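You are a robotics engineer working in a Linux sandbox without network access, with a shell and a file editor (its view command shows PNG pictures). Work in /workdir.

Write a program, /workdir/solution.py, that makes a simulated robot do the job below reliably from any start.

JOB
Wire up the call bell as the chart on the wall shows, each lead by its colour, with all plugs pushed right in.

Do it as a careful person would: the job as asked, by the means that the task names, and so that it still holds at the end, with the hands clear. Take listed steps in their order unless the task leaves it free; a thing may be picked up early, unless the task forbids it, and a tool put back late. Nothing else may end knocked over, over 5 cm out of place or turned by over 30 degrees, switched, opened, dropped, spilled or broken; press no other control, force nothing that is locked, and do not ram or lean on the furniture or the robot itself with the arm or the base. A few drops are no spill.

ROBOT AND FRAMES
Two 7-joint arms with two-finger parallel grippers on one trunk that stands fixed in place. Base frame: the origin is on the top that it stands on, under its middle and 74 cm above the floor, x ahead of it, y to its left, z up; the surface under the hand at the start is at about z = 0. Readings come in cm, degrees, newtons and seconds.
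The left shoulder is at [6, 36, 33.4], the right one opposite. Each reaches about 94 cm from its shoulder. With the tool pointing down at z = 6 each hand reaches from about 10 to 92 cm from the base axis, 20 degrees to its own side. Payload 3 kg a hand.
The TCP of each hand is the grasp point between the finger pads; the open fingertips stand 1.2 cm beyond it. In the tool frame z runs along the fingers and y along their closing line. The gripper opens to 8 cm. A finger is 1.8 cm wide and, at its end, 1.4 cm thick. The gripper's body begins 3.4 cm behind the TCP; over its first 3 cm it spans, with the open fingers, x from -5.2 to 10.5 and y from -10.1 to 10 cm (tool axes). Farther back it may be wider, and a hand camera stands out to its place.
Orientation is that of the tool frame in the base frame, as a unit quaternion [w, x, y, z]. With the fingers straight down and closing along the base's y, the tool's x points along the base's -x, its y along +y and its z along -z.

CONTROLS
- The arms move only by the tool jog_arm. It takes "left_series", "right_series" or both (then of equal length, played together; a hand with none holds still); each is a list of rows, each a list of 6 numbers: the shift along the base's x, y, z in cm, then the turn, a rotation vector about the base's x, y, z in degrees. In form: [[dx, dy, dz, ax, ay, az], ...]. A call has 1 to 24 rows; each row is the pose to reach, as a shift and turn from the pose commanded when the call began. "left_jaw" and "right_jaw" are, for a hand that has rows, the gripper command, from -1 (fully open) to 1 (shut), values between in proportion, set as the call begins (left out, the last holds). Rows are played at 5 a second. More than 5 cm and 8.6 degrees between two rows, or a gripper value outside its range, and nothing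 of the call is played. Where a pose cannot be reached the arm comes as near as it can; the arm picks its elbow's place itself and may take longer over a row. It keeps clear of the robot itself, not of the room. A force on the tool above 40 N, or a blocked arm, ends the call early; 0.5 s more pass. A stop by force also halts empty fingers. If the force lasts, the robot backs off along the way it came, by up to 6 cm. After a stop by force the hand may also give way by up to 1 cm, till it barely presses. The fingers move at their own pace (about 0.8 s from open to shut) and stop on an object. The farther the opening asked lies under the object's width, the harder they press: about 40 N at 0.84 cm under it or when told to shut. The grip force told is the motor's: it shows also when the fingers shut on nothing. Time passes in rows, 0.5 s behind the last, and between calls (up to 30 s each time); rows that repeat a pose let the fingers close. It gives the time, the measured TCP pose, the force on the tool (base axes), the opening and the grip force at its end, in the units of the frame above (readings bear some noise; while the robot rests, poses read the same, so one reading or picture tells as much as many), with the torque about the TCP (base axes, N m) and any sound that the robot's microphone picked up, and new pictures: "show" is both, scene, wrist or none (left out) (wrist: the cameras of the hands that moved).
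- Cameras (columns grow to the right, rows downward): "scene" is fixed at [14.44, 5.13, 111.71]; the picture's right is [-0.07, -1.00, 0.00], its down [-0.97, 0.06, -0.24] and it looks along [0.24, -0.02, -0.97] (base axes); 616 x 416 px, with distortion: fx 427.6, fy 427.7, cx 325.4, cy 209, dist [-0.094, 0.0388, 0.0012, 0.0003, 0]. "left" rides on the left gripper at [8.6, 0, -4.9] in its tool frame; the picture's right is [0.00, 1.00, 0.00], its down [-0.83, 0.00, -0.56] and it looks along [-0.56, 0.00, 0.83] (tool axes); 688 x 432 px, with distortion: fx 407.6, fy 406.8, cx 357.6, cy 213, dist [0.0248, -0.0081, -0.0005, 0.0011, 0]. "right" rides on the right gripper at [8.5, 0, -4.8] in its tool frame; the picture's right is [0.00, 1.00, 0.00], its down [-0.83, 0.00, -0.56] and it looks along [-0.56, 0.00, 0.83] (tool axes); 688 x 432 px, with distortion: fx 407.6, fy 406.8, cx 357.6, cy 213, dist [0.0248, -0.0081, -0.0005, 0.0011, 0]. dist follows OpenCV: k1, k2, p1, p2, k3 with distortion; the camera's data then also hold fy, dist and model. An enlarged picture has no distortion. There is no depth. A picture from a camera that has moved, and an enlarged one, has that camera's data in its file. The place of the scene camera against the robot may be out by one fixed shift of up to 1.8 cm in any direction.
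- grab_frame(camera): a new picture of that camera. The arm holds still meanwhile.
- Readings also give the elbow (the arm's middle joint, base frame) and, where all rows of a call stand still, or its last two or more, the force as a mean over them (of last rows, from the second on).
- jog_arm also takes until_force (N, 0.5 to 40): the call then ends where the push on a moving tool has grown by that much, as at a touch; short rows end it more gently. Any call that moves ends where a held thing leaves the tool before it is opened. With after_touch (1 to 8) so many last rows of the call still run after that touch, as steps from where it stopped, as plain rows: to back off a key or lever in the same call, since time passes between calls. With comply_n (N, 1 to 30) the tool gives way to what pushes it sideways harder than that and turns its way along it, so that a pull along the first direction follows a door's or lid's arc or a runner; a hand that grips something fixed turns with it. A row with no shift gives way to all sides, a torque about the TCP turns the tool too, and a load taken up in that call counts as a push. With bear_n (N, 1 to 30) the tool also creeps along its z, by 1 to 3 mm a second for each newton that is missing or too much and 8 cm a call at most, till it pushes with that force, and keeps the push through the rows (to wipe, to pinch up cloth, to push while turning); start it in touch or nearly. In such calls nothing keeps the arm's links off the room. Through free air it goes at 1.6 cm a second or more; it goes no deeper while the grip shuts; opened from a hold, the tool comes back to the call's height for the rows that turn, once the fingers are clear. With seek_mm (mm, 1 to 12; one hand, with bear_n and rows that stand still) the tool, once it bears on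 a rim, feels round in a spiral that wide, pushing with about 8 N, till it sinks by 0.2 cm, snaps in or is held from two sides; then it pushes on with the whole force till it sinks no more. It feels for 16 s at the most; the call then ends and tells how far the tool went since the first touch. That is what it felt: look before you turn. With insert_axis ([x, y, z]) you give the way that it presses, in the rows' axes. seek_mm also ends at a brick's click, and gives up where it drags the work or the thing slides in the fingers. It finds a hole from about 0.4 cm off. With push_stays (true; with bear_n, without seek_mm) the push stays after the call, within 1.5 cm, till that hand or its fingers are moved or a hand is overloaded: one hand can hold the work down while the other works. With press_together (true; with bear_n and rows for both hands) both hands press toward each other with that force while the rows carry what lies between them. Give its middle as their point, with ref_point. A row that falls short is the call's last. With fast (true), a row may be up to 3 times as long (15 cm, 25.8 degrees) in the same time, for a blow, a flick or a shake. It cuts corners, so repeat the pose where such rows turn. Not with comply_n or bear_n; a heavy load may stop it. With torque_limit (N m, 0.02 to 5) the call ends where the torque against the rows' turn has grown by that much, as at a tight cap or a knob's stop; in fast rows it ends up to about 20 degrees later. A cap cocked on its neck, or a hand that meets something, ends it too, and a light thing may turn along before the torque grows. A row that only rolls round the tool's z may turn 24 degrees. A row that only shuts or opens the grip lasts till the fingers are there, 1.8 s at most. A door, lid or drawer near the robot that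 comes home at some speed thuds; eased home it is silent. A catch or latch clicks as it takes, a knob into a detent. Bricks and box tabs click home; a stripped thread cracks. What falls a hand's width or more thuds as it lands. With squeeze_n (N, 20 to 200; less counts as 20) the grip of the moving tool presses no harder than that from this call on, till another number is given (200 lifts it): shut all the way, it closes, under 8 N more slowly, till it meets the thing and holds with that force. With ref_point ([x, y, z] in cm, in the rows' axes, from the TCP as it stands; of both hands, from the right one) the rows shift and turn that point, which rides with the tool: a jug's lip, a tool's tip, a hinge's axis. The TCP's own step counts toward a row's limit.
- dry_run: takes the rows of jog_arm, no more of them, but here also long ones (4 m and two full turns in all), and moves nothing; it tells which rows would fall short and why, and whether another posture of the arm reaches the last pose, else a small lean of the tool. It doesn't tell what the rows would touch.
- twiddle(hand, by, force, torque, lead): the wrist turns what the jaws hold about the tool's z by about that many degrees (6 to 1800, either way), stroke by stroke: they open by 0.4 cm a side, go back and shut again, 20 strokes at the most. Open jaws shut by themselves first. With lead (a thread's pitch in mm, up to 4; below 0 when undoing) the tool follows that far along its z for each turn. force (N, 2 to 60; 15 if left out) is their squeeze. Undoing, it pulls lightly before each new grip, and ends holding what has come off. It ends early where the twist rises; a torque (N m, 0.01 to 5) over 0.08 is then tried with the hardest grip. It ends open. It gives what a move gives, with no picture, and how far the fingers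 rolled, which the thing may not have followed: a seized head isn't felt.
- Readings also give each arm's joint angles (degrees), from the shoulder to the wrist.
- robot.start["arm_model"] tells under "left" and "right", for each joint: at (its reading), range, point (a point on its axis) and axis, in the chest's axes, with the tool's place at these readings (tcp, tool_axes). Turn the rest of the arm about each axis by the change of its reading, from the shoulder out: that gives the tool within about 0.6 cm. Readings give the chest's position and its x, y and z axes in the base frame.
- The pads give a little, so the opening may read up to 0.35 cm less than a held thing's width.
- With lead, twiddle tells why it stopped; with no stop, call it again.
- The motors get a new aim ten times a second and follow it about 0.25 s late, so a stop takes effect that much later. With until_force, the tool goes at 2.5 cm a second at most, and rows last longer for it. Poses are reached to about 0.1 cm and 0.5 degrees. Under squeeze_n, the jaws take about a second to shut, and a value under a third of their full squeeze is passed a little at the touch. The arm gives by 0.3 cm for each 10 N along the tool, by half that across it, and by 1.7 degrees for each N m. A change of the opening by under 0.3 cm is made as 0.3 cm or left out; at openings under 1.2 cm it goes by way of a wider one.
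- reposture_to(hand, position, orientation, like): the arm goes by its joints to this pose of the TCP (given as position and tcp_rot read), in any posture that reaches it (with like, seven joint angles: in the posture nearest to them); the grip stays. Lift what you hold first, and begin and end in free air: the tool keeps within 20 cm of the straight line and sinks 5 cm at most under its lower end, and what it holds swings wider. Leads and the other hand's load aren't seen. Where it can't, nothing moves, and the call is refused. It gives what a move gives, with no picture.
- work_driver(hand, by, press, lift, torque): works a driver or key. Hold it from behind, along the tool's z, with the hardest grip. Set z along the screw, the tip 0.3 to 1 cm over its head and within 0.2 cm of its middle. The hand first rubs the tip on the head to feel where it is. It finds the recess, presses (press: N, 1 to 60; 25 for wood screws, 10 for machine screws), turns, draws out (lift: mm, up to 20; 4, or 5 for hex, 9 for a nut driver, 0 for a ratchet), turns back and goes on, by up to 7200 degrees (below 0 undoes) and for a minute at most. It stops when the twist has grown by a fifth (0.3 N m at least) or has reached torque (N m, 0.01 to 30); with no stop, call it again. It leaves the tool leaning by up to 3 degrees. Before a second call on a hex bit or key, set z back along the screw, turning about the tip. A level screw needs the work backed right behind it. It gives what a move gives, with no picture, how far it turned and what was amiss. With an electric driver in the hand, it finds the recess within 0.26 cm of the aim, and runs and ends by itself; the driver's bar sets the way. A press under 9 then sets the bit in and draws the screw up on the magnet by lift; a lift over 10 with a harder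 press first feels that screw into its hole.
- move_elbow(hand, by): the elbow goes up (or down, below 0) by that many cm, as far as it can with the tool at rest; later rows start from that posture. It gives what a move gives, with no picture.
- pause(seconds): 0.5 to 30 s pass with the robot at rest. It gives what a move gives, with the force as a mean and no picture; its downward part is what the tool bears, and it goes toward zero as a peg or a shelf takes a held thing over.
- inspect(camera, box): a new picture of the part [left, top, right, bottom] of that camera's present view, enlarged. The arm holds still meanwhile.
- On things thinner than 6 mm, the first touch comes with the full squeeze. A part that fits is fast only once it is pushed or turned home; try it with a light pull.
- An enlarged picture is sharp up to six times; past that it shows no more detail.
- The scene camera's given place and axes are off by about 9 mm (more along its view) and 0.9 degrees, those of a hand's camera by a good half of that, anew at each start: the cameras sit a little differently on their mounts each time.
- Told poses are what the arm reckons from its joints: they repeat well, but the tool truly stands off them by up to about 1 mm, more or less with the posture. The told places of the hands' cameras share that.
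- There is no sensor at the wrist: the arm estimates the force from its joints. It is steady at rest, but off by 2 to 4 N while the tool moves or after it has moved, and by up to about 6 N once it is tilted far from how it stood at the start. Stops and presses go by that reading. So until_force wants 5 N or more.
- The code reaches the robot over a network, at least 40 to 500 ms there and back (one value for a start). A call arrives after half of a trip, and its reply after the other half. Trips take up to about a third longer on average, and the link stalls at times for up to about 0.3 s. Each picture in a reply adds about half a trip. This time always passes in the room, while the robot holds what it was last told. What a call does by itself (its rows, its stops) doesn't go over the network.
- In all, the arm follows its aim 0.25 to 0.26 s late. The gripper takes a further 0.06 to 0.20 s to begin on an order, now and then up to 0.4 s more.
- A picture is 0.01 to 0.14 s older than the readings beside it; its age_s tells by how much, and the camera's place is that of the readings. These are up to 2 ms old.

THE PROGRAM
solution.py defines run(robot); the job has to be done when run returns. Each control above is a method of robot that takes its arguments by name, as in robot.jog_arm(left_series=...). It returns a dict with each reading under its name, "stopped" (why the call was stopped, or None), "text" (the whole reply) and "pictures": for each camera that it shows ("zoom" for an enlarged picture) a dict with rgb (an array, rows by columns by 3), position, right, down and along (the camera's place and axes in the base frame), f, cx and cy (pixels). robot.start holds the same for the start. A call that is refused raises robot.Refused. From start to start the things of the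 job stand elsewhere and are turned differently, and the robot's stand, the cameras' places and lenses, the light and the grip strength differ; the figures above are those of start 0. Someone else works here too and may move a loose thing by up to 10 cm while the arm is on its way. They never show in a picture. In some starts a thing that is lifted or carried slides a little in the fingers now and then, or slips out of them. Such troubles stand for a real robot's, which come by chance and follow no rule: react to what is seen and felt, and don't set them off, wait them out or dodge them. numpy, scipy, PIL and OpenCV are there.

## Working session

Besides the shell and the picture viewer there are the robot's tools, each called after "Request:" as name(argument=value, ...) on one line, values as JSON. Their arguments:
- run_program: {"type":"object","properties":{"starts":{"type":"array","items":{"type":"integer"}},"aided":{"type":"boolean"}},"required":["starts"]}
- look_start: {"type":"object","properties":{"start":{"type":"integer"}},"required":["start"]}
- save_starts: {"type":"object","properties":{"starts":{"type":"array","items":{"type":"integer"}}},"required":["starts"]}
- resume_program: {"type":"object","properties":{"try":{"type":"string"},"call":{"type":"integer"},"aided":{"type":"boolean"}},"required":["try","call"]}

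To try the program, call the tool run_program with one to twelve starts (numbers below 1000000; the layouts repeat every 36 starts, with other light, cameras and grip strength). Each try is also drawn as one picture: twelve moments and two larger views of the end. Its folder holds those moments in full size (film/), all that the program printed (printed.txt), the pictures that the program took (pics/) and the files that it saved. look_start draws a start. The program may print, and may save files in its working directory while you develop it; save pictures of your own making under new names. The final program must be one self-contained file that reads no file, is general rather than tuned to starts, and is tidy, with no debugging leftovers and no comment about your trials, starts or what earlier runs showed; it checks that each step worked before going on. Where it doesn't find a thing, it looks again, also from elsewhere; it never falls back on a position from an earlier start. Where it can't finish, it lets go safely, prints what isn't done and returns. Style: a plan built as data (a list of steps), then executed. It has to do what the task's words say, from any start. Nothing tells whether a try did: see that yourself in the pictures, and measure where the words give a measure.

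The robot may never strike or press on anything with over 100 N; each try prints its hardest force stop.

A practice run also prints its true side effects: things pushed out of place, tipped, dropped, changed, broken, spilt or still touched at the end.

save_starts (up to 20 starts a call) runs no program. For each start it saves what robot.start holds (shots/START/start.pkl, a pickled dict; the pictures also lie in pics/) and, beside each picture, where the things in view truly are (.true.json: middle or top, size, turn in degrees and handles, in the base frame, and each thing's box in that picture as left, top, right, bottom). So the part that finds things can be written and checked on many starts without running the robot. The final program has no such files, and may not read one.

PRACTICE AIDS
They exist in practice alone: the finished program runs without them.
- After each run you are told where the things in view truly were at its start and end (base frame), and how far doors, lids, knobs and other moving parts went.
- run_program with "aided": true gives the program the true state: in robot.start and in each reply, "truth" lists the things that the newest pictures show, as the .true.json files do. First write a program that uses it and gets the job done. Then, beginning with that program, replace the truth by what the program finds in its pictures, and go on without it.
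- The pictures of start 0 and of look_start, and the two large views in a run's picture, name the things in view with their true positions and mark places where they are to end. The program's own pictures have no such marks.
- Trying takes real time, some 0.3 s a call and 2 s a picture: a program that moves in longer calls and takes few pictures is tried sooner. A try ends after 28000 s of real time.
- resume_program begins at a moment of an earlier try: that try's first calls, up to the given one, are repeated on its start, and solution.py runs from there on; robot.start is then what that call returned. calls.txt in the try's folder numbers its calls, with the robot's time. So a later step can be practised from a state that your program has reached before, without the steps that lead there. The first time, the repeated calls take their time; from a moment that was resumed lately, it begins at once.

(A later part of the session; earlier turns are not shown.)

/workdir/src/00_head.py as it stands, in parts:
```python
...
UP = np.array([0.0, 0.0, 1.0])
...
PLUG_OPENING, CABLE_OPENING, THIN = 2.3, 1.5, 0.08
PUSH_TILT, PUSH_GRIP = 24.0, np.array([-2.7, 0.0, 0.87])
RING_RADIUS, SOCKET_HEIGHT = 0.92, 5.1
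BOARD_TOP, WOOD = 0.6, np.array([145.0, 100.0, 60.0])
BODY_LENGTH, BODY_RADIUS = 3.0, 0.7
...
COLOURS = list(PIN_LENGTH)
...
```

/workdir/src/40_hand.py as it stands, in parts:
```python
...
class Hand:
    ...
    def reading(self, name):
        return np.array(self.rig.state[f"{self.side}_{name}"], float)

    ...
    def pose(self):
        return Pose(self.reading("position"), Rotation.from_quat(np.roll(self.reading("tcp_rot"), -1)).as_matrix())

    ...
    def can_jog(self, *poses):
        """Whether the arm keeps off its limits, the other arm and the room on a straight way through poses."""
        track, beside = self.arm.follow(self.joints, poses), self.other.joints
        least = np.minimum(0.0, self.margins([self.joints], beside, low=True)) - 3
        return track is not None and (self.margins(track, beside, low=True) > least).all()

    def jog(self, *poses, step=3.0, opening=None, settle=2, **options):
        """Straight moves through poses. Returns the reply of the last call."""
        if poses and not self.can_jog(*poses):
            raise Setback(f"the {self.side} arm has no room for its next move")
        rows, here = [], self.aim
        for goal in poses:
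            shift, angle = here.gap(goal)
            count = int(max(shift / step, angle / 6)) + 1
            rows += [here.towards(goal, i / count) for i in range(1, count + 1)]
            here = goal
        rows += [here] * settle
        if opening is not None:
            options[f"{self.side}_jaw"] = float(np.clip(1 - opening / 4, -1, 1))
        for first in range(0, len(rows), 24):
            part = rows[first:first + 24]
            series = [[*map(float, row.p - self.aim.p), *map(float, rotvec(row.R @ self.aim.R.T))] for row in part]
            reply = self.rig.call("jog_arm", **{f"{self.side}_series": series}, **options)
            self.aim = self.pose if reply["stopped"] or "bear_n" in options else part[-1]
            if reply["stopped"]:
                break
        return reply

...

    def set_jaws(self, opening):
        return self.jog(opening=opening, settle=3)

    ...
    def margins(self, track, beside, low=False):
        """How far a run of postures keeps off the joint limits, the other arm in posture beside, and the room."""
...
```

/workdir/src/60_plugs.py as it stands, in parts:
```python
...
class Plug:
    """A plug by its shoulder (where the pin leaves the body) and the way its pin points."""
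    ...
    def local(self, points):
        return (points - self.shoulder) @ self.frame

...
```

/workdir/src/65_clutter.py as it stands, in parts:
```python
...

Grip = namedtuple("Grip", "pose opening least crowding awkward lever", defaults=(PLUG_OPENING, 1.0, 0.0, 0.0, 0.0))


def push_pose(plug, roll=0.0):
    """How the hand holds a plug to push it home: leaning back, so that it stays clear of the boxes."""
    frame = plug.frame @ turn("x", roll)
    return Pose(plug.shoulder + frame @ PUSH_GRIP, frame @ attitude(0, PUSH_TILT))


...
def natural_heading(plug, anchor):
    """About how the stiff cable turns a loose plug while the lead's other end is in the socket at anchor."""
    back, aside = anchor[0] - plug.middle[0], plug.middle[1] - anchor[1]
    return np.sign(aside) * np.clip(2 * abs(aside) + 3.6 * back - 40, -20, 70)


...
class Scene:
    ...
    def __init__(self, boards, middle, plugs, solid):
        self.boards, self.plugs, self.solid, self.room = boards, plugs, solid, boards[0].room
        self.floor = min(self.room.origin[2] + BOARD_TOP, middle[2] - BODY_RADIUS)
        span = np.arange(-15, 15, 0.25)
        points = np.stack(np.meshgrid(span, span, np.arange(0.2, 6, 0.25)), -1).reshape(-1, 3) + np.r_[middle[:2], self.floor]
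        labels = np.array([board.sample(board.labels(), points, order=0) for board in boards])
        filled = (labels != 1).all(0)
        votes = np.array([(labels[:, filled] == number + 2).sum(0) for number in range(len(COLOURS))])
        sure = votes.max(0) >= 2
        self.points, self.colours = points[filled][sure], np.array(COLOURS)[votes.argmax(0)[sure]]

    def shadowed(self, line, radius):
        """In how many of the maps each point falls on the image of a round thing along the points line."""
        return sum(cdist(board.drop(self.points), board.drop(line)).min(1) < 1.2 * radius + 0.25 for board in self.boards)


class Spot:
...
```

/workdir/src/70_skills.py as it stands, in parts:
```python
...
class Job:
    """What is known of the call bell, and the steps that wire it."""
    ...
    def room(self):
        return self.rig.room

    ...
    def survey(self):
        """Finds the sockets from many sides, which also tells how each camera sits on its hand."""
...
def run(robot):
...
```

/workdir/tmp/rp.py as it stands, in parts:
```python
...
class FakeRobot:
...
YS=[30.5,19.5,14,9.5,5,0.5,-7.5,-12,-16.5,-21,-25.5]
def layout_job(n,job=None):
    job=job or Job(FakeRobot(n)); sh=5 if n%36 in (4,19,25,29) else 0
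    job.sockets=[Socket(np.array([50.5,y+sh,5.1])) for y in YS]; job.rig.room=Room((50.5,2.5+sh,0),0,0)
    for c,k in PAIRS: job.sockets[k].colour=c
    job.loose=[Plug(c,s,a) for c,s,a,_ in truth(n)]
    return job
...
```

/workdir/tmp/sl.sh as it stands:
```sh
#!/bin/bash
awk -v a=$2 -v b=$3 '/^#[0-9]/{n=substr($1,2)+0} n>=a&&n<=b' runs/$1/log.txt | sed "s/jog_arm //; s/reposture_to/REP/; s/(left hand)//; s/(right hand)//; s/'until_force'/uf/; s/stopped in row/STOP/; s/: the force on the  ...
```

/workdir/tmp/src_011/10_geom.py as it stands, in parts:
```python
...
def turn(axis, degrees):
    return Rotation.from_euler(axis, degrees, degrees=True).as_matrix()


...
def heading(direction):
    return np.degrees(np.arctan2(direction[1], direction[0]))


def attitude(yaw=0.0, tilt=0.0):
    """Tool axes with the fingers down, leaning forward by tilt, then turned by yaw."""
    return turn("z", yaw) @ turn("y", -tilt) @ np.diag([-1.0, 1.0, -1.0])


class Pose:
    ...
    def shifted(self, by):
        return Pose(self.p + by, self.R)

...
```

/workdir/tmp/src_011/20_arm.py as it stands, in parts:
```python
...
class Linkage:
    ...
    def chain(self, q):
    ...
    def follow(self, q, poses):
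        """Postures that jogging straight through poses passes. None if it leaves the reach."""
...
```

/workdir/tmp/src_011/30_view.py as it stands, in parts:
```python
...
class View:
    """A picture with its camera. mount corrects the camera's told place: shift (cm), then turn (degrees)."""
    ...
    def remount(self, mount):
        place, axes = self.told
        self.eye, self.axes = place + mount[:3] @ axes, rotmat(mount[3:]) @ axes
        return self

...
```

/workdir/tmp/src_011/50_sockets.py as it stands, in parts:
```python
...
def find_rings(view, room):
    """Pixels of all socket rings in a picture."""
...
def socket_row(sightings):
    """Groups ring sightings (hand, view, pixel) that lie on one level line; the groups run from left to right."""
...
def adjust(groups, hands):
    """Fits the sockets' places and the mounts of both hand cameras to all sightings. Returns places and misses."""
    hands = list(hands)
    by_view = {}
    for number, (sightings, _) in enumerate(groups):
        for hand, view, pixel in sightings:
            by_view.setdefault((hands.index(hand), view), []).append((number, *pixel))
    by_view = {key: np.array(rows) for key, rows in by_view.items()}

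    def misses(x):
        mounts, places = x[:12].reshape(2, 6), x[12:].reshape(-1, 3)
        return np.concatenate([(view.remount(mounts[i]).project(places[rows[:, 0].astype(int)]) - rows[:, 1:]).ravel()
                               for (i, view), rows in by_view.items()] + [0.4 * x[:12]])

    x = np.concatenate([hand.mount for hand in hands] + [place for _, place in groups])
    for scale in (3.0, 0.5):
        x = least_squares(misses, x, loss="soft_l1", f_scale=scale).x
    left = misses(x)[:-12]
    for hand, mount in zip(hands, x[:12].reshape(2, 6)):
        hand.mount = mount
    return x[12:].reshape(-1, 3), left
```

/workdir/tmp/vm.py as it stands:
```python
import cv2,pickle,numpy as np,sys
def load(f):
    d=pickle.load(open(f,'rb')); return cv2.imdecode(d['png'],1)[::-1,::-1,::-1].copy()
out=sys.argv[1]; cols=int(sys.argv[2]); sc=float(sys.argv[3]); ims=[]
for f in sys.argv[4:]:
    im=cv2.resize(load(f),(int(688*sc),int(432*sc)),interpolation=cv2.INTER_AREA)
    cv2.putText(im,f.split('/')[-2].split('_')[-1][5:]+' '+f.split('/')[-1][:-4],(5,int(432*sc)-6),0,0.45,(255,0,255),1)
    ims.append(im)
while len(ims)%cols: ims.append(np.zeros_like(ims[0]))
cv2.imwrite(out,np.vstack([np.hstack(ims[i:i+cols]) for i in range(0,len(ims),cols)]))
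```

```bash
cd /workdir; cat > tmp/nh.py <<'EOF'
exec(open('/workdir/tmp/rp.py').read())
rows=[]
for r in sorted(glob.glob('runs/01[0-3]_start*')):
    for f in sorted(glob.glob(r+'/s*.pk')):
        s=pickle.load(open(f,'rb'))
        if 'spots' not in s: continue
        p=Plug(*s['spots'][0][0]); k=s['spots'][0][1]
        other=[d for i,d in enumerate(s['sockets']) if d['colour']==p.colour and i!=k][0]
        if other['gap'] is None: continue
        a=other['place']; back=a[0]-p.middle[0]; aside=p.middle[1]-a[1]; sg=np.sign(aside)
        rows.append((r[5:],int(f[-7:-3]),p.colour,back,abs(aside),sg*heading(p.axis),sg*natural_heading(p,a)))
X=np.array([r[3:] for r in rows])
A=np.c_[X[:,0],X[:,1],np.ones(len(X))]
fit=least_squares(lambda k:A@k-X[:,2],[3.6,2,-40],loss='soft_l1',f_scale=5); print(len(X),fit.x,np.percentile(fit.fun,[5,25,50,75,95]))
A2=np.c_[A,X[:,0]*X[:,1],X[:,1]**2,X[:,0]**2]
fit2=least_squares(lambda k:A2@k-X[:,2],np.zeros(6),loss='soft_l1',f_scale=5); print(fit2.x,np.percentile(fit2.fun,[5,25,50,75,95]))
prev=None
for r,e in zip(rows,fit.fun):
    same=prev and prev[0]==r[0] and prev[2]==r[2]
    if r[0].startswith('013'): print('   ' if same else r[0][4:],r[1],r[2],np.round(r[3:],0),round(-e))
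    prev=r
EOF
python3 tmp/nh.py | awk '{printf "%s%s", $0, (NR%2? "   |  ":"\n")}' | sed 's/  */ /g'
```

```text
114 [ 4.37 -0.09 -14.26] [-44.75 -5.6 0.03 7.03 45.54] | [ 3.28 -2.18 4.97 0.06 0.05 0.01] [-40.71 -5.42 -0.21 6.89 46.86]
start0 79 red [ 7. 14. 19. 12.] 5 | start0 182 yellow [14. 12. 84. 35.] 39
 201 yellow [17. 14. 91. 47.] 34 | start0 286 green [10. 14. 4. 23.] -24
start0 336 blue [11. 8. 27. 16.] -7 | start0 408 black [21. 7. 80. 52.] 1
start14 79 red [10. 14. 31. 24.] 4 | start14 164 green [11. 11. 25. 22.] -7
start14 229 blue [12. 11. 35. 24.] -1 | start14 315 yellow [12. 11. 40. 27.] 1
 333 yellow [12. 11. 40. 27.] 1 | 352 yellow [15. 9. 55. 34.] 3
 371 yellow [13. 10. 41. 26.] 0 | 390 yellow [14. 7. 45. 26.] -3
 409 yellow [14. 5. 45. 22.] -2 | 428 yellow [11. 7. 33. 15.] -1
start14 495 black [12. 12. 36. 28.] -2 | start19 82 red [ 8. 14. 24. 19.] 3
start19 137 blue [ 9. 5. -2. 1.] -24 | start19 187 yellow [17. 16. 63. 55.] 3
start19 258 black [ 5. 11. -18. 0.] -26 | 276 black [ 8. 11. 3. 11.] -18
start19 322 green [16. 18. 14. 55.] -42 | 341 green [13. 21. 46. 49.] 4
 360 green [10. 21. 40. 39.] 10 | start2 82 red [ 7. 14. 16. 13.] 1
start2 128 blue [10. 8. 19. 13.] -10 | start2 174 yellow [17. 13. 56. 47.] -2
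 203 yellow [17. 13. 58. 47.] -1 | start2 274 green [16. 11. 7. 40.] -47
start2 320 black [ 7. 12. -82. 9.] -96 | 350 black [ 7. 12. -82. 8.] -96
 381 black [ 7. 12. -82. 8.] -96 | start21 80 red [ 6. 14. 8. 8.] -2
start21 128 blue [ 9. 7. 18. 7.] -7 | start21 239 yellow [17. 8. -2. 37.] -61
start21 291 green [ 9. 9. -7. 11.] -31 | start21 367 black [16. 18. 27. 53.] -26
 385 black [18. 15. 65. 55.] 1 | 404 black [14. 12. 44. 32.] 1
 419 black [14. 12. 44. 32.] 1 | 434 black [14. 12. 45. 32.] 1
 453 black [13. 9. 41. 26.] -2 | start23 83 red [ 6. 11. 13. 5.] 0
start23 151 blue [ 8. 5. -2. -3.] -22 | start23 197 yellow [14. 15. 50. 42.] 2
start23 245 green [16. 15. 55. 47.] 2 | 263 green [19. 14. 67. 55.] 1
 282 green [17. 17. 66. 56.] 7 | start23 328 black [ 8. 8. 11. 3.] -8
start25 81 red [15. 15. 50. 45.] -1 | start25 145 green [ 7. 13. 20. 13.] 3
start25 193 blue [11. 12. 47. 21.] 16 | 209 blue [11. 12. 47. 21.] 16
 225 blue [11. 12. 47. 21.] 16 | start25 286 yellow [12. 14. 40. 32.] 2
 304 yellow [15. 12. 53. 38.] 1 | 323 yellow [17. 9. 57. 38.] 0
start25 390 black [11. 13. 35. 27.] 0 | start25 436 blue [10. 12. 50. 18.] 23
 454 blue [12. 8. 44. 20.] 6 | start28 80 red [ 5. 16. 5. 10.] -1
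start28 329 yellow [15. 20. 54. 52.] 6 | start28 401 green [17. 10. 55. 41.] -4
start28 588 blue [11. 10. 41. 19.] 8 | 607 blue [ 8. 7. 17. 3.] -2
start29 81 green [ 6. 14. -5. 10.] -15 | start29 187 red [18. 20. 56. 66.] -8
start29 237 blue [10. 8. 23. 12.] -6 | start29 329 yellow [14. 14. 41. 40.] -7
 344 yellow [14. 14. 41. 40.] -7 | start29 414 black [18. 18. 2. 61.] -60
start4 105 yellow [10. 17. 13. 32.] -16 | start4 236 red [17. 14. 74. 48.] 16
start4 282 black [ 7. 13. 21. 11.] 6 | start4 348 green [12. 10. 35. 22.] -1
 366 green [14. 10. 48. 31.] 0 | start4 439 blue [17. 12. 63. 43.] 6
 455 blue [17. 12. 63. 43.] 6 | 474 blue [15. 8. 49. 29.] -2
start5 79 red [11. 15. 39. 32.] 5 | start5 143 green [15. 14. 33. 44.] -19
start5 193 blue [ 7. 5. -10. -4.] -27 | start5 298 yellow [ 7. 3. 59. -9.] 44
 323 yellow [ 4. 4. 35. -17.] 32 | 341 yellow [ 5. 3. 43. -18.] 37
 359 yellow [ 4. 2. 28. -20.] 23 | 377 yellow [ 4. 3. 29. -18.] 25
 395 yellow [ 7. 8. 60. 0.] 45 | start5 456 black [17. 19. 13. 58.] -45
 474 black [20. 16. 77. 63.] 6 | start5 522 yellow [10. 9. 79. 15.] 49
 540 yellow [ 9. 10. 75. 15.] 49 | 558 yellow [13. 9. 92. 27.] 49
 577 yellow [10. 10. 77. 16.] 47 | 595 yellow [ 9. 8. 73. 8.] 49
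start6 82 yellow [ 9. 15. 2. 21.] -21 | start6 154 red [15. 14. 50. 43.] -2
start6 224 green [10. 12. 24. 20.] -4 | start6 293 blue [ 7. 7. -0. 1.] -17
 311 blue [ 8. 7. 18. 2.] 0 | start6 378 black [12. 14. 34. 30.] -1
```

```bash
cd /workdir; ls runs/013_start21/ | grep -E "^v01[6-9]|^v020"; tmp/sl.sh 013_start21 171 201; python3 tmp/vm.py tmp/m.png 2 0.9 runs/013_start21/v0165* runs/013_start21/v0168* runs/013_start21/v0177* runs/013_start21/v0203*
```

```text
v0165_r_study.pkl
v0168_r_study.pkl
v0171_r_study.pkl
v0177_l_take.pkl
v0203_l_study.pkl
v0206_l_study.pkl
v0209_l_study.pkl
#171 picture right study
   plug yellow [34.   1.7  1.3] 3 to 0 push 0.0 ('right',-0.0) out [-0. -0.  0.] cable 11 [(([39.4,-2.8, 1.2]),-12,(215.8))]
   moving lever 0 crowd 0.0 awk 3.0 [39.4 -2.8  1.2] -> [33.5 -9.4  1.3] -5 trouble 0.0
#172 REP right 0 {} -> p=[27.98,-34.97,59.99] F=[1.4,-1.3,-2.8] o=7.96 q=[2,-52,0,121,0,110,2] DEV 0 
#173 REP left 0 {} -> p=[33.99,0.02,32.02] F=[-0.6,1.8,1.1] o=7.99 q=[51,-15,2,137,0,58,52] DEV 2 
#174 REP left 0 {} -> p=[40.49,-2.5,12.61] F=[-1.7,1.6,2.4] o=7.99 q=[86,17,-35,137,-4,24,72] DEV 2 
#175 left 3 {'left': 0.625} -> p=[40.5,-2.48,12.61] F=[-1.6,1.6,2.4] o=1.56 q=[86,17,-35,137,-4,24,72]  
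#176 left 5 {uf: 8.0} -> p=[40.47,-2.48,6.59] F=[-0.1,2.5,3.4] o=1.56 q=[81,26,-28,136,2,17,70]  
#177 picture left take
   truth yellow plug [39.0,-2.9,1.3] 19.0 90  
#178 left 13 {uf: 8.0} -> p=[41.48,-2.12,2.06] F=[-0.3,-0.6,0.4] o=1.56 q=[71,33,-20,133,8,13,64]  
#179 left 3 {'left': 1.0} -> p=[41.48,-2.12,2.07] F=[-0.3,-0.8,0.6] o=0.51 q=[71,33,-20,133,8,13,64]  
#180 left 8 {uf: 10.0} -> p=[36.99,-8.08,4.21] F=[3.1,-1.4,-0.2] o=0.51 q=[75,30,-18,132,2,15,57]  STOP 5 
#181 left 3 {'left': 0.4} -> p=[37.22,-7.96,4.14] F=[3.5,1.1,0.2] o=2.28 q=[75,30,-18,131,2,15,57]  
#182 left 4 {uf: 10.0} -> p=[37.06,-7.78,6.12] F=[4.7,0.9,-1.0] o=2.35 q=[76,27,-19,133,1,17,58]  STOP 2 
#183 left 8 {uf: 10.0,'left': 0.4} -> p=[37.47,-7.69,8.07] F=[5.4,-0.2,-2.8] o=2.35 q=[77,24,-21,133,0,19,59]  STOP 2 
   HOOKED 2.4 0
#184 left 3 {uf: 16.0} -> p=[37.33,-7.7,6.2] F=[-0.8,2.7,-0.7] o=2.38 q=[76,27,-19,132,1,17,59]  
#185 left 8 {uf: 10.0,'left': -1.0} -> p=[37.4,-7.48,6.13] F=[3.7,3.5,-0.6] o=4.32 q=[76,27,-20,133,1,17,59]  STOP 2 
   HOOKED 8.0 0
#186 left 3 {uf: 16.0} -> p=[37.39,-7.49,6.13] F=[3.6,3.5,-0.7] o=4.32 q=[76,27,-20,133,1,17,59]  
#187 left 13 {uf: 10.0,'left': 0.0} -> p=[37.57,-7.29,6.06] F=[2.3,4.4,-0.8] o=3.94 q=[84,29,-26,130,6,24,84]  STOP 7 
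   HOOKED 4.0 35
#188 left 3 {uf: 16.0} -> p=[37.57,-7.29,6.13] F=[3.1,3.7,-1.5] o=3.91 q=[84,29,-26,130,6,24,84]  
#189 left 18 {uf: 10.0,'left': 0.0} -> p=[37.59,-7.71,6.35] F=[4.5,0.4,-1.7] o=3.91 q=[71,26,-15,134,-2,14,48]  STOP 9 
   HOOKED 4.0 -35
#190 left 3 {uf: 16.0} -> p=[37.6,-7.75,6.08] F=[1.4,0.4,0.9] o=3.91 q=[71,26,-15,133,-2,14,47]  
#191 left 17 {uf: 10.0,'left': 0.4} -> p=[37.82,-7.81,6.21] F=[1.9,1.8,-1.8] o=2.38 q=[62,26,-7,134,-6,11,30]  STOP 5 
   HOOKED 2.4 -70
#192 left 3 {uf: 16.0} -> p=[37.8,-7.8,6.12] F=[2.6,0.7,0.2] o=2.38 q=[62,26,-7,134,-6,10,30]  
SETBACK Setback('the left hand is caught in a cable') 
#193 left 4 {uf: 10.0} -> p=[37.96,-7.49,8.73] F=[5.5,-2.7,-0.6] o=2.38 q=[63,22,-9,136,-7,13,32]  STOP 2 
#194 left 8 {uf: 10.0,'left': 0.4} -> p=[38.41,-7.48,10.36] F=[6.5,-1.7,-3.3] o=2.38 q=[64,20,-10,136,-8,15,33]  STOP 3 
   HOOKED 2.4 0
#195 left 3 {uf: 16.0} -> p=[38.22,-7.45,8.76] F=[-2.1,1.0,0.8] o=2.38 q=[63,22,-9,135,-7,13,32]  
#196 left 8 {uf: 10.0,'left': -1.0} -> p=[38.85,-6.42,8.44] F=[14.1,18.2,-2.0] o=7.68 q=[63,22,-10,136,-8,14,32]  STOP 2 
   HOOKED 8.0 0
#197 left 3 {uf: 16.0} -> p=[38.9,-6.38,8.72] F=[12.7,19.6,-4.2] o=7.68 q=[63,22,-10,136,-8,14,32]  
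#198 left 13 {uf: 10.0,'left': 0.0} -> p=[37.67,-8.23,11.9] F=[2.8,0.1,-1.6] o=4.05 q=[79,19,-23,133,-7,24,69]  STOP 8 
   HOOKED 4.0 35
#199 left 4 {uf: 16.0} -> p=[37.54,-8.25,8.81] F=[-0.7,1.0,1.5] o=4.01 q=[77,24,-21,132,-5,20,69]  
#200 left 19 {uf: 10.0,'left': 0.0} -> p=[37.87,-7.5,21.08] F=[-1.4,-0.1,-0.5] o=4.01 q=[35,5,18,136,2,29,-13]  
===== wire the yellow lead
#201 REP left 0 {} -> p=[27.07,-3.73,19.41] F=[0.8,-1.2,-0.3] o=4.01 q=[80,-2,-19,143,9,44,54] DEV 8 
```

View /workdir/tmp/m.png

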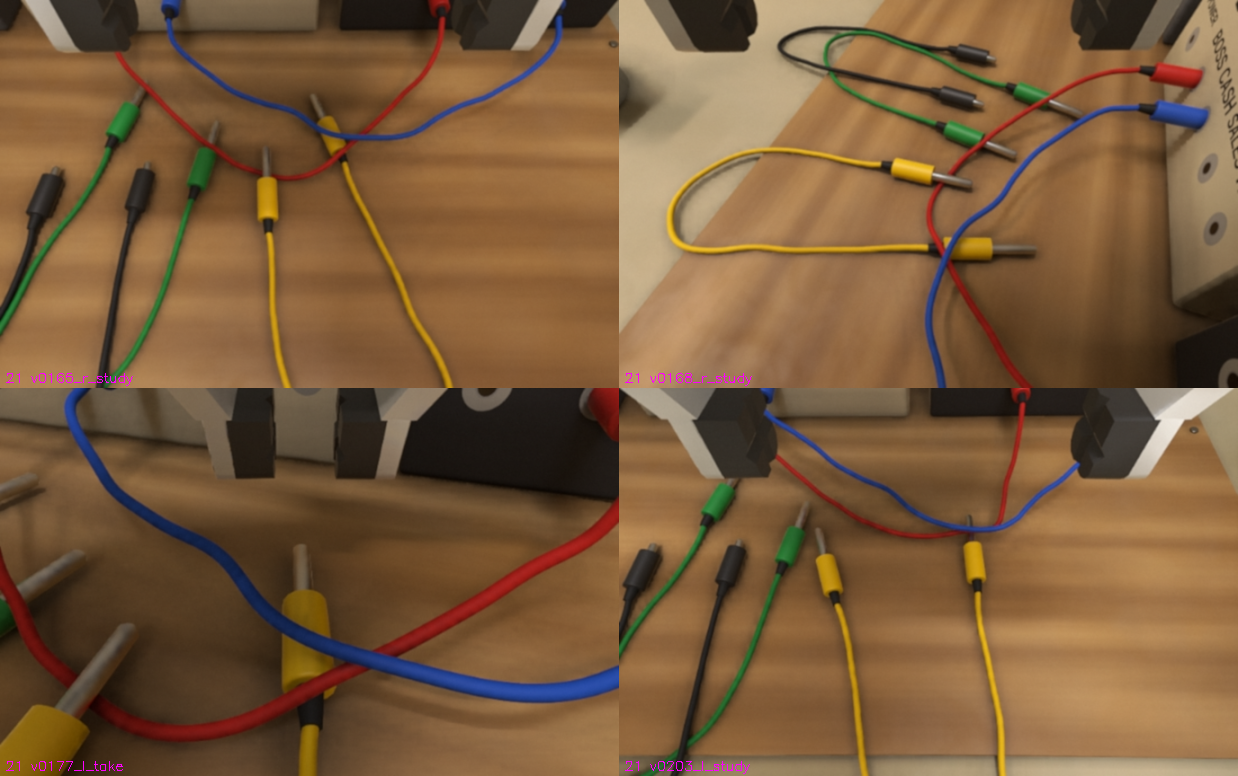

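```bash
cd /workdir; tmp/sl.sh 013_start14 316 322; tmp/sl.sh 013_start21 405 409;  tmp/sl.sh 013_start29 330 334; tmp/sl.sh 013_start29 420 433; grep -n "black plug" runs/013_start29/*.txt | tail -4 | cut -c1-250
cat > tmp/c1.py <<'EOF'
exec(open('/workdir/tmp/rp.py').read())
np.set_printoptions(precision=0,suppress=True,linewidth=200)
def at(run,n,side,f):
    job=layout_job(int(run.split('start')[1])); h=job.rig.hands[side]
    l=[l for l in open(f'runs/{run}/log.txt') if l.startswith(f'#{n} ')][0]
    q=np.array(eval(re.findall(r'q=(\[.*?\])',l)[0]),float); p=h.arm.chain(q)[0]
    tr=h.arm.follow(q,f(p)); print(run,n,q,h.margins([q],h.other.rest,True), None if tr is None else (h.margins(tr,h.other.rest,True),tr[-1]))
at('013_start21',408,'right',lambda p:[p.shifted(-6*UP)])
at('013_start29',333,'left',lambda p:[p.shifted(-6*UP)])
at('013_start29',425,'right',lambda p:[p.shifted([2.8,0,0])])
EOF
python3 tmp/c1.py
```

```text
#316 REP left 0 {} -> p=[36.41,-15.64,12.28] F=[-0.3,0.9,-0.2] o=8.0 q=[94,33,-32,112,-9,46,112] DEV 1 
#317 left 3 {'left': 0.42500000000000004} -> p=[36.41,-15.64,12.28] F=[-0.3,1.1,-0.2] o=2.32 q=[94,33,-32,112,-9,46,112]  
#318 left 5 {uf: 8.0} -> p=[36.33,-15.64,6.25] F=[-0.6,0.6,1.2] o=2.32 q=[98,43,-36,111,1,40,108]  
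#319 picture left take
   truth yellow plug [38.9,-13.7,1.3] 40.0 90  
#320 left 13 {uf: 8.0} -> p=[37.8,-14.43,2.11] F=[-1.0,0.6,0.7] o=2.32 q=[98,49,-36,110,6,36,105]  
#321 left 3 {'left': 1.0} -> p=[37.79,-14.44,2.12] F=[-0.9,1.0,0.8] o=1.29 q=[98,49,-36,110,6,36,105]  
SETBACK Setback('the left arm has no room for its next move') 
#322 left 3 {'left': 0.4} -> p=[37.79,-14.44,2.11] F=[-0.8,0.9,0.6] o=2.39 q=[98,49,-36,110,6,36,105]  
#405 REP right 0 {} -> p=[34.8,9.85,12.21] F=[0.0,-3.3,-2.5] o=7.99 q=[107,30,-45,124,-3,43,112] DEV 1 
#406 right 3 {'right': 0.42500000000000004} -> p=[34.8,9.85,12.21] F=[-0.1,-3.2,-2.5] o=2.31 q=[107,30,-45,124,-3,43,112]  
#407 right 4 {uf: 8.0} -> p=[34.74,9.83,6.17] F=[-1.8,-3.4,0.0] o=2.31 q=[110,42,-46,122,11,37,105]  
#408 picture right take
   truth black plug [36.9,7.7,1.3] -44.0 90  
SETBACK Setback('the right arm has no room for its next move') 
#409 right 4 {uf: 10.0} -> p=[33.49,11.1,10.32] F=[-0.9,-2.7,-2.1] o=2.31 q=[114,37,-50,122,8,43,107]  
#330 REP left 0 {} -> p=[33.66,-8.68,12.19] F=[-0.7,-0.5,1.1] o=7.99 q=[115,30,-51,128,0,39,108] DEV 2 
#331 left 3 {'left': 0.42500000000000004} -> p=[33.67,-8.67,12.18] F=[-0.6,-0.6,1.0] o=2.33 q=[115,30,-51,128,0,39,108]  
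#332 left 4 {uf: 8.0} -> p=[33.66,-8.64,6.14] F=[0.8,-0.3,0.5] o=2.33 q=[112,39,-46,127,9,33,104]  
#333 picture left take
   truth yellow plug [36.7,-6.0,1.3] 41.0 90  
SETBACK Setback('the left arm has no room for its next move') 
#334 left 4 {uf: 10.0} -> p=[32.2,-9.83,10.32] F=[0.5,-0.4,-0.6] o=2.33 q=[117,34,-51,127,5,39,106]  
#420 right 3 {'right': 1.0} -> p=[31.21,6.35,2.06] F=[-0.4,0.4,1.8] o=1.26 q=[102,36,-38,140,-26,4,99]  
#421 right 20 {uf: 10.0} -> p=[46.16,35.49,5.81] F=[0.2,0.9,1.1] o=1.26 q=[74,71,-18,52,-7,50,73]  
#422 picture right peek
   truth black plug [47.4,35.5,5.1] 0.0 90 INHAND [0.04 0.01 0.16]
#423 right 8 {uf: 8.0} -> p=[47.03,35.51,5.78] F=[0.1,0.5,0.4] o=1.26 q=[72,73,-18,48,-7,51,72]  STOP 6 
#424 right 16 {uf: 28} -> p=[47.56,35.56,5.71] F=[-0.9,-0.8,-1.0] o=1.26 q=[71,75,-17,44,-6,53,72]  STOP 10 
#425 right 3 {} -> p=[47.55,35.52,5.7] F=[0.2,0.0,-3.6] o=1.26 q=[72,74,-18,46,-7,52,72]  
#426 right 19 {uf: 16.0} -> p=[47.38,35.52,5.92] F=[-4.1,-1.8,0.0] o=1.26 q=[72,73,-18,48,-7,50,72]  STOP 1 
#427 right 3 {'right': 0.4} -> p=[47.38,35.52,5.92] F=[-0.4,-0.3,1.7] o=2.37 q=[72,73,-18,48,-7,50,72]  
#428 right 4 {uf: 10.0} -> p=[45.67,35.49,9.97] F=[0.2,-1.3,0.9] o=2.37 q=[75,65,-18,57,-8,50,73]  
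#429 right 7 {uf: 10.0,'right': 0.4} -> p=[45.83,35.45,20.9] F=[-0.2,0.1,0.7] o=2.37 q=[75,56,-18,57,-8,58,70]  
#430 REP right 0 {} -> p=[42.46,35.53,20.12] F=[1.0,-0.1,1.2] o=2.37 q=[86,61,-40,55,24,66,-123] DEV 1 
#431 right 3 {'right': -1.0} -> p=[42.48,35.52,20.12] F=[1.1,-0.1,1.3] o=7.96 q=[86,61,-40,55,24,66,-123]  
#432 picture right check
   CHECK black 36 0.78 0.37 0.04 0 True
SETBACK Setback('the right arm has no room for its next move') 
===== wire the black lead
#433 REP right 0 {} -> p=[45.01,35.52,15.97] F=[0.4,0.0,1.3] o=7.96 q=[80,60,-26,59,0,54,68] DEV 1 
runs/013_start29/log.txt:458:   truth black plug [34.6, 24.3, 1.3] 33.0 90  
runs/013_start29/log.txt:463:   truth black plug [47.3, 24.5, 5.1] 0.0 91 INHAND [-0.04  0.    0.09]
runs/013_start29/log.txt:485:   truth black plug [32.4, 6.2, 1.3] -3.0 90  
runs/013_start29/log.txt:490:   truth black plug [47.4, 35.5, 5.1] 0.0 90 INHAND [0.04 0.01 0.16]Traceback (most recent call last):
  File "/workdir/tmp/c1.py", line 8, in <module>
    at('013_start21',408,'right',lambda p:[p.shifted(-6*UP)])
    ~~^^^^^^^^^^^^^^^^^^^^^^^^^^^^^^^^^^^^^^^^^^^^^^^^^^^^^^^
  File "/workdir/tmp/c1.py", line 6, in at
    q=np.array(eval(re.findall(r'q=(\[.*?\])',l)[0]),float); p=h.arm.chain(q)[0]
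                    ~~~~~~~~~~~~~~~~~~~~~~~~~~~~^^^
IndexError: list index out of range
```

```bash
cd /workdir; sed -i "s/at('013_start21',408,'right',lambda p:\[p.shifted(-6\*UP)\])/at('013_start21',407,'right',lambda p:[p.shifted(4.5*p.R[:,2])])/; s/at('013_start29',333,'left',lambda p:\[p.shifted(-6\*UP)\])/at('013_start29',332,'left',lambda p:[p.shifted(4.5*p.R[:,2])])/" tmp/c1.py; echo "at('013_start14',321,'left',lambda p:[p.shifted([-3,-3,2])])" >> tmp/c1.py; python3 tmp/c1.py; tmp/sl.sh 013_start29 432 445; cat runs/013_start29/printed.txt | tail; ls runs/013_start29 | grep -vE "^v0|^s0"
```

```text
013_start21 407 [110.  42. -46. 122.  11.  37. 105.] [ 11.  72. 137. 218.  72.  99. 110.   0.] (array([ 11.,  72., 130., 218.,  72.,  74.,  92.,  -9.]), array([105.,  47., -42., 122.,  13.,  32., 103.]))
013_start29 332 [112.  39. -46. 127.   9.  33. 104.] [ 12.  77. 145.  87. 216. 100. 117.   8.] (array([ 12.,  77., 139.,  87., 216.,  74., 100.,  -4.]), array([107.,  44., -41., 126.,  12.,  28., 102.]))
013_start29 425 [ 72.  74. -18.  46.  -7.  52.  72.] [ 22.  58.  63. 140.  42.  85.  45.  40.] None
013_start14 321 [ 98.  49. -36. 110.   6.  36. 105.] [ 11.  63. 118.  57. 213.  74.  82.  -3.] (array([  8.,  47., 118.,  57., 198.,  74.,  82.,  -8.]), array([101.,  48., -36., 107.,   6.,  41., 108.]))
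#432 picture right check
   CHECK black 36 0.78 0.37 0.04 0 True
SETBACK Setback('the right arm has no room for its next move') 
===== wire the black lead
#433 REP right 0 {} -> p=[45.01,35.52,15.97] F=[0.4,0.0,1.3] o=7.96 q=[80,60,-26,59,0,54,68] DEV 1 
#434 right 3 {'right': 0.42500000000000004} -> p=[45.57,35.56,15.95] F=[-1.3,-0.3,2.0] o=2.29 q=[79,61,-26,57,1,55,68]  
#435 right 5 {uf: 8.0} -> p=[45.59,35.51,9.89] F=[0.4,-0.7,1.7] o=2.29 q=[78,67,-25,56,1,51,69]  
#436 right 13 {uf: 8.0} -> p=[47.41,35.49,5.87] F=[-0.5,0.2,0.4] o=2.29 q=[75,74,-24,47,1,52,69]  
#437 right 3 {'right': 1.0} -> p=[47.41,35.48,5.87] F=[-0.8,-0.3,0.5] o=1.29 q=[75,74,-24,47,1,52,69]  
#438 right 4 {uf: 8.0} -> p=[47.41,35.53,5.87] F=[-0.5,-0.1,0.4] o=1.29 q=[74,75,-24,46,1,52,69]  STOP 3 
#439 right 14 {uf: 28} -> p=[47.76,35.59,5.78] F=[-0.5,0.3,0.9] o=1.29 q=[74,77,-24,42,1,54,69]  STOP 8 
      ['heard: snap']
#440 right 3 {} -> p=[47.76,35.54,5.8] F=[1.0,2.1,-0.7] o=1.29 q=[74,75,-24,45,1,52,69]  
#441 right 3 {'right': 0.4} -> p=[47.7,35.51,5.82] F=[-0.7,-0.4,0.4] o=2.37 q=[74,75,-24,45,1,52,70]  
#442 right 4 {uf: 10.0} -> p=[45.93,35.55,9.92] F=[-0.6,-1.4,0.0] o=2.37 q=[78,67,-24,55,0,51,70]  
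#443 right 7 {uf: 10.0,'right': 0.4} -> p=[45.97,35.59,21.03] F=[-0.3,-1.2,0.8] o=2.37 q=[78,58,-25,55,-1,59,67]  
#444 REP right 0 {} -> p=[42.5,35.49,20.15] F=[1.1,-0.7,1.1] o=2.37 q=[84,60,-35,56,19,65,-121] DEV 6 
#445 right 3 {'right': -1.0} -> p=[42.5,35.49,20.15] F=[1.0,-0.6,0.9] o=7.92 q=[84,60,-35,56,19,65,-121]  
could not wire the yellow lead: the left arm has no room for its next move
could not wire the black lead: the right arm has no room for its next move
done 10 calls 458 cpu 82
calls.txt
film
film.png
log.txt
pics
printed.txt
solution.py
```

```bash
cd /workdir; grep -rhoE "\['[^]]*\]" runs/*/log.txt | sed 's/[-0-9.]\+/N/g' | sort | uniq -c | sort -rn | head -30 | cut -c1-330; grep -rhE "leant|lean on|itself|mast|trunk" runs/*/printed.txt runs/*/log.txt runs/*/calls.txt 2>/dev/null | sed 's/[-0-9.]\+/N/g' | sort | uniq -c | sort -rn | head -10 | cut -c1-330
```

```text
    188 ['stops so far: N, the hardest at N N']
    183 ['hardest press of base, trunk or arm so far: N N']
    136 ['heard: snap']
     26 ['the left tool went since the first touch: [N, N, N]
     20 ['stopped (right hand): the force on the tool passed its limit at N N (the readings are from after the stop); the commanded pose is now the measured one']
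     19 ['the right tool went since the first touch: [N, N, N]
      2 ['stops so far: N, the hardest at N N', 'stopped in row N (left hand): the force on the tool passed its limit at N N (the readings are from after the stop); the commanded pose is now the measured one']
      1 ['the left forearm leant on something, up to N N', 'hardest press of base, trunk or arm so far: N N']
      1 ['stops so far: N, the hardest at N N', 'stopped in row N (right hand): the force on the tool passed its limit at N N (the readings are from after the stop); the commanded pose is now the measured one']
    183       ['hardest press of base, trunk or arm so far: N N']
      3       ['the right tool went since the first touch: [N, N, N]', 'heard: snap', 'hardest press of base, trunk or arm so far: N N']
      2       ['the right forearm leant on something, up to N N', 'stops so far: N', 'stopped in row N (right hand): the arm was blocked (forearm on something outside); the commanded pose is now the measured one']
      2       ['the right forearm leant on something, up to N N', 'hardest press of base, trunk or arm so far: N N', 'stops so far: N', 'stopped in row N (right hand): the arm was blocked (forearm on something outside); the commanded pose is now the measured one']
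      1       ['the left tool went since the first touch: [N, N, N]', 'heard: snap', 'hardest press of base, trunk or arm so far: N N']
      1       ['the left forearm leant on something, up to N N', 'hardest press of base, trunk or arm so far: N N']
```

```bash
cd /workdir; grep -B2 -H "leant" runs/*/log.txt | cut -c1-260; python3 tmp/vm.py tmp/m.png 1 1 >/dev/null 2>&1; ls runs/013_start21/film | head -20
```

```text
runs/010_start8/log.txt-#288 t=566.5 jog_arm left 4 {'until_force': 16.0} -> p=[46.26, 13.86, 10.13] F=[1.2, 1.2, 0.3] o=2.41 g=0.0 q=[78, 18, -50, 153, -33, -4, 65]  
runs/010_start8/log.txt-#289 t=569.1 jog_arm left 6 {} -> p=[41.35, 13.64, 18.72] F=[1.5, -0.5, 2.0] o=2.41 g=0.1 q=[91, -21, -63, 157, -70, 30, 87]  stopped in row 6 (left hand): the arm was blocked (forearm on something outside); the commanded pose is now th
runs/010_start8/log.txt:      ['the left forearm leant on something, up to 142 N', 'hardest press of base, trunk or arm so far: 140 N']
00_0s.png
01_33s.png
02_81s.png
03_129s.png
04_214s.png
05_308s.png
06_473s.png
07_652s.png
08_812s.png
09_950s.png
10_1176s.png
11_1307s.png
```

```bash
cd /workdir; for r in runs/012* runs/013*; do echo -n "${r#runs/} g=$(grep -oE "g=[34][0-9]" $r/log.txt | head -1): "; awk '/INHAND/{c=substr($2,1,3); on=1; last=""} on&&/until_force.: (8|28|36)/{match($0,/until_force.: [0-9]+/); last=substr($0,RSTART+14,RLENGTH-14)} on&&/seek_mm/{last="seek"; c=c"*"} on&&/heard: snap/{printf "%s:%s ",c,last; on=0} on&&/SETBACK/{printf "%s:NO ",c; on=0}' $r/log.txt; echo; done
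```

```text
012_start1 g=g=41: yel:8 yel:8 red:8 red:8 gre:36 gre:8 blu:36 blu:8 bla:8 bla:8 
012_start8 g=: red:36 red:36 yel:8 yel:36 gre:8 gre:36 blu:8 blu:8 bla:8 bla:8 
013_start0 g=g=39: red:28 red:28 yel:28 yel:28 gre:28 gre:28 blu:36 blu:28 bla:28 bla:36 
013_start14 g=g=34: red:28 red:36 gre:28 gre:28 blu:28 blu:28 yel:36 yel:28 bla:28 bla:28 
013_start19 g=g=40: red:28 red:36 blu:36 blu:36 yel:28 yel:NO bla:28 bla:28 gre:28 gre:28 
013_start2 g=g=36: red:28 red:28 blu:28 blu:28 yel:28 yel:NO yel:36 gre:28 gre:28 bla:28 
013_start21 g=g=41: red:28 red:28 blu:28 blu:28 yel:36 yel:36 gre:36 gre:28 bla:28 bla:28 
013_start23 g=g=38: red:36 red:NO blu:28 blu:28 yel:28 yel:28 gre:28 gre:28 bla:28 bla:28 
013_start25 g=g=38: red:28 red:28 gre:28 gre:28 blu:28 yel:28 yel:28 bla:28 bla:28 blu:28 
013_start28 g=g=45: red:28 red:28 blu:NO blu:NO blu:NO yel:28 yel:36 gre:28 gre:28 bla:NO bla:NO bla:NO blu:28 bla:NO 
013_start29 g=g=40: gre:28 gre:28 red:28 red:36 blu:28 blu:36 yel:36 yel:28 bla:28 bla:NO 
013_start4 g=g=37: yel:28 yel:36 red:28 red:28 bla:28 bla:28 gre:36 gre:36 blu:NO blu:28 
013_start5 g=g=34: red:28 red:28 gre:28 gre:28 blu:36 blu:28 yel:36 bla:28 bla:28 
013_start6 g=g=33: yel:28 yel:36 red:28 red:36 gre:28 gre:28 blu:36 blu:28 bla:28 bla:28 
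```

```bash
cd /workdir; cat tmp/t3.py; python3 - <<'EOF'
import re
s=open('src/50_sockets.py').read()
s=s.replace('''for (i, view), rows in by_view.items()] + [0.4 * x[:12]])''','''for (i, view), rows in by_view.items()]
                              + [0.4 * x[:12], ZW * (places[:, 2] - SOCKET_HEIGHT)])''')
s=s.replace("left = misses(x)[:-12]","left = misses(x)[:-12 - len(groups)]")
open('src/50_sockets.py','w').write(s)
EOF
```

```text
exec(open('/workdir/tmp/rp.py').read())
for r in sorted(glob.glob('runs/007_start*')):
    fs=sorted(glob.glob(r+'/v*survey.pkl'))
    if not fs: continue
    n=int(r.split('start')[1]); job=Job(FakeRobot(n)); H=job.rig.hands
    def lv(f):
        d=pickle.load(open(f,'rb')); d['rgb']=cv2.imdecode(d['png'],1); return View(d),H['left' if '_l_' in f else 'right']
    V=[lv(f) for f in fs]
    S=[(h,v,p) for v,h in V for p in find_rings(v,job.room)]
    for _ in range(2): places,m=adjust(socket_row(S),job.hands)
    mid=(places[0]+places[-1])/2; room=Room(np.r_[mid[:2],places[:,2].mean()-SOCKET_HEIGHT],heading(places[0]-places[-1])-90,0)
    v,h=lv(glob.glob(r+'/v*chart.pkl')[0]); v.remount(h.mount)
    rows=chart_rows(v,room); labels=[socket_words([v.remount(h.mount) for v,h in V],room,p) for p in places]
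    print(n,len(places),round(np.percentile(np.abs(m),90),2),[c for c,_ in rows],[len(l) for l in labels]); print(match_chart(rows,labels))
```

```bash
cd /workdir; cat > tmp/t4.py <<'EOF'
exec(open('/workdir/tmp/rp.py').read())
E={}
for r in sorted(glob.glob('runs/013_start*')):
    fs=sorted(glob.glob(r+'/v*survey.pkl'))
    n=int(r.split('start')[1]); job=Job(FakeRobot(n)); H=job.rig.hands
    def lv(f):
        d=pickle.load(open(f,'rb')); d['rgb']=cv2.imdecode(d['png'],1); return View(d),H['left' if '_l_' in f else 'right']
    V=[lv(f) for f in fs]
    S=[(h,v,p) for v,h in V for p in find_rings(v,job.room)]
    sh=5 if n%36 in (4,19,25,29) else 0; T=np.array([[50.5,y+sh,5.1] for y in YS])
    for ZW in (0,2,6,20):
        for h in job.hands: h.mount=np.zeros(6)
        for h,v,p in S: v.remount(h.mount)
        for _ in range(2): places,m=adjust(socket_row(S),job.hands)
        E.setdefault(ZW,[]).append(places-T)
        if n in (28,5): print(n,ZW,(places-T).mean(0),round(np.std(m),3))
for k,e in E.items(): e=np.array(e).reshape(-1,3); print(k,'rms',np.sqrt((e**2).mean(0)).round(3),'max',np.abs(e).max(0))
EOF
python3 tmp/t4.py
```

```text
28 0 [-0.08  0.14 -0.21] 0.219
28 2 [-0.08  0.13 -0.13] 0.226
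28 6 [-0.08  0.13 -0.03] 0.257
28 20 [-0.08  0.13 -0.  ] 0.278
5 0 [ 0.07 -0.09 -0.15] 0.179
5 2 [ 0.08 -0.08 -0.09] 0.185
5 6 [ 0.08 -0.08 -0.02] 0.204
5 20 [ 0.08 -0.08 -0.  ] 0.214
0 rms [0.06 0.08 0.09] max [0.16 0.16 0.25]
2 rms [0.06 0.08 0.06] max [0.15 0.16 0.17]
6 rms [0.06 0.08 0.02] max [0.14 0.17 0.07]
20 rms [0.06 0.08 0.01] max [0.13 0.18 0.02]
```

```bash
cd /workdir; cp -r src tmp/src_013; python3 - <<'EOF'
def sub(f, a, b):
    s=open(f).read(); assert s.count(a)==1, (f, a, s.count(a)); open(f,'w').write(s.replace(a,b))
sub('src/50_sockets.py','ZW *','4 *')

# ---- hand
f='src/40_hand.py'
sub(f,"least = np.minimum(0.0, self.margins([self.joints], beside, low=True)) - 3","least = np.minimum(0.0, self.margins([self.joints], beside, low=True)) - LEEWAY")
sub(f,'''self.aim = self.pose if reply["stopped"] or "bear_n" in options else part[-1]''','''self.aim = self.pose if reply["stopped"] or {"bear_n", "comply_n"} & set(options) else part[-1]''')
sub(f,'''    def set_jaws(self, opening):''','''    def relax(self):
        """Takes back as much as the arm has given under the force on the tool."""
        self.jog(self.pose.shifted(ARM_GIVE * self.reading("force")))
        self.aim = self.pose

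    def set_jaws(self, opening):''')

# ---- clutter
f='src/65_clutter.py'
sub(f,'''Grip = namedtuple("Grip", "pose opening least crowding awkward lever", defaults=(PLUG_OPENING, 1.0, 0.0, 0.0, 0.0))''',
'''Grip = namedtuple("Grip", "pose opening least crowding awkward lever skew", defaults=(PLUG_OPENING, 1.0, 0.0, 0.0, 0, 0))''')
sub(f,'''def push_pose(plug, roll=0.0):
    """How the hand holds a plug to push it home: leaning back, so that it stays clear of the boxes."""
    frame = plug.frame @ turn("x", roll)
    return Pose(plug.shoulder + frame @ PUSH_GRIP, frame @ attitude(0, PUSH_TILT))''','''def push_pose(plug, roll=0.0, hold=BODY_HOLD):
    """How the hand holds a plug to push it home: leaning back, so that it stays clear of the boxes."""
    frame = plug.frame @ turn("x", roll)
    return Pose(plug.shoulder + frame @ hold, frame @ attitude(0, PUSH_TILT))''')
sub(f,'''    back, aside = anchor[0] - plug.middle[0], plug.middle[1] - anchor[1]
    return np.sign(aside) * np.clip(2 * abs(aside) + 3.6 * back - 40, -20, 70)''','''    back, aside = anchor[0] - plug.middle[0], plug.middle[1] - anchor[1]
    return np.sign(aside) * min(4.4 * back - 14, 75)''')
sub(f,'''        self.points, self.colours = points[filled][sure], np.array(COLOURS)[votes.argmax(0)[sure]]
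''','''        self.points, self.colours = points[filled][sure], np.array(COLOURS)[votes.argmax(0)[sure]]

    def ground(self, point):
        """The height of what fingertips around point come down on: the board, if they are over it or its edge."""
        x, y, _ = self.room.local(point)
        return self.room.origin[2] + BOARD_TOP * (x > BOARD_FRONT - 3 and BOARD_RIGHT - 3 < y < BOARD_LEFT + 3)
''')
sub(f,'''        self.floor = min(self.room.origin[2] + BOARD_TOP, middle[2] - BODY_RADIUS)
        span = np.arange(-15, 15, 0.25)
        points = np.stack(np.meshgrid(span, span, np.arange(0.2, 6, 0.25)), -1).reshape(-1, 3) + np.r_[middle[:2], self.floor]''',
'''        corner = np.r_[middle[:2], min(self.room.origin[2] + BOARD_TOP, middle[2] - BODY_RADIUS)]
        span = np.arange(-15, 15, 0.25)
        points = np.stack(np.meshgrid(span, span, np.arange(0.2, 6, 0.25)), -1).reshape(-1, 3) + corner''')
EOF
grep -n "PUSH_GRIP" -r src dev tmp/*.py | cut -c1-120
```

```text
src/00_head.py:30:PUSH_TILT, PUSH_GRIP = 24.0, np.array([-2.7, 0.0, 0.87])
dev/rec.py:38:                note('   truth', t['name'], t['centre'], t['yaw'] + 90, t['tilt'], 'INHAND' if tag == 'pee
tmp/sol_013.py:30:PUSH_TILT, PUSH_GRIP = 24.0, np.array([-2.7, 0.0, 0.87])
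tmp/sol_013.py:820:    return Pose(plug.shoulder + frame @ PUSH_GRIP, frame @ attitude(0, PUSH_TILT))
tmp/sol_013.py:1507:                note('   truth', t['name'], t['centre'], t['yaw'] + 90, t['tilt'], 'INHAND' if tag =
```

```bash
cd /workdir; diff -r tmp/src_013 src | cut -c1-200
```

```text
diff -r tmp/src_013/40_hand.py src/40_hand.py
66c66
<         least = np.minimum(0.0, self.margins([self.joints], beside, low=True)) - 3
---
>         least = np.minimum(0.0, self.margins([self.joints], beside, low=True)) - LEEWAY
86c86
<             self.aim = self.pose if reply["stopped"] or "bear_n" in options else part[-1]
---
>             self.aim = self.pose if reply["stopped"] or {"bear_n", "comply_n"} & set(options) else part[-1]
101a102,106
> 
>     def relax(self):
>         """Takes back as much as the arm has given under the force on the tool."""
>         self.jog(self.pose.shifted(ARM_GIVE * self.reading("force")))
>         self.aim = self.pose
diff -r tmp/src_013/50_sockets.py src/50_sockets.py
81c81
<                               + [0.4 * x[:12], ZW * (places[:, 2] - SOCKET_HEIGHT)])
---
>                               + [0.4 * x[:12], 4 * (places[:, 2] - SOCKET_HEIGHT)])
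diff -r tmp/src_013/65_clutter.py src/65_clutter.py
5c5
< Grip = namedtuple("Grip", "pose opening least crowding awkward lever", defaults=(PLUG_OPENING, 1.0, 0.0, 0.0, 0.0))
---
> Grip = namedtuple("Grip", "pose opening least crowding awkward lever skew", defaults=(PLUG_OPENING, 1.0, 0.0, 0.0, 0, 0))
8c8
< def push_pose(plug, roll=0.0):
---
> def push_pose(plug, roll=0.0, hold=BODY_HOLD):
11c11
<     return Pose(plug.shoulder + frame @ PUSH_GRIP, frame @ attitude(0, PUSH_TILT))
---
>     return Pose(plug.shoulder + frame @ hold, frame @ attitude(0, PUSH_TILT))
49c49
<     return np.sign(aside) * np.clip(2 * abs(aside) + 3.6 * back - 40, -20, 70)
---
>     return np.sign(aside) * min(4.4 * back - 14, 75)
71c71
<         self.floor = min(self.room.origin[2] + BOARD_TOP, middle[2] - BODY_RADIUS)
---
>         corner = np.r_[middle[:2], min(self.room.origin[2] + BOARD_TOP, middle[2] - BODY_RADIUS)]
73c73
<         points = np.stack(np.meshgrid(span, span, np.arange(0.2, 6, 0.25)), -1).reshape(-1, 3) + np.r_[middle[:2], self.floor]
---
>         points = np.stack(np.meshgrid(span, span, np.arange(0.2, 6, 0.25)), -1).reshape(-1, 3) + corner
78a79,83
> 
>     def ground(self, point):
>         """The height of what fingertips around point come down on: the board, if they are over it or its edge."""
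>         x, y, _ = self.room.local(point)
>         return self.room.origin[2] + BOARD_TOP * (x > BOARD_FRONT - 3 and BOARD_RIGHT - 3 < y < BOARD_LEFT + 3)
```

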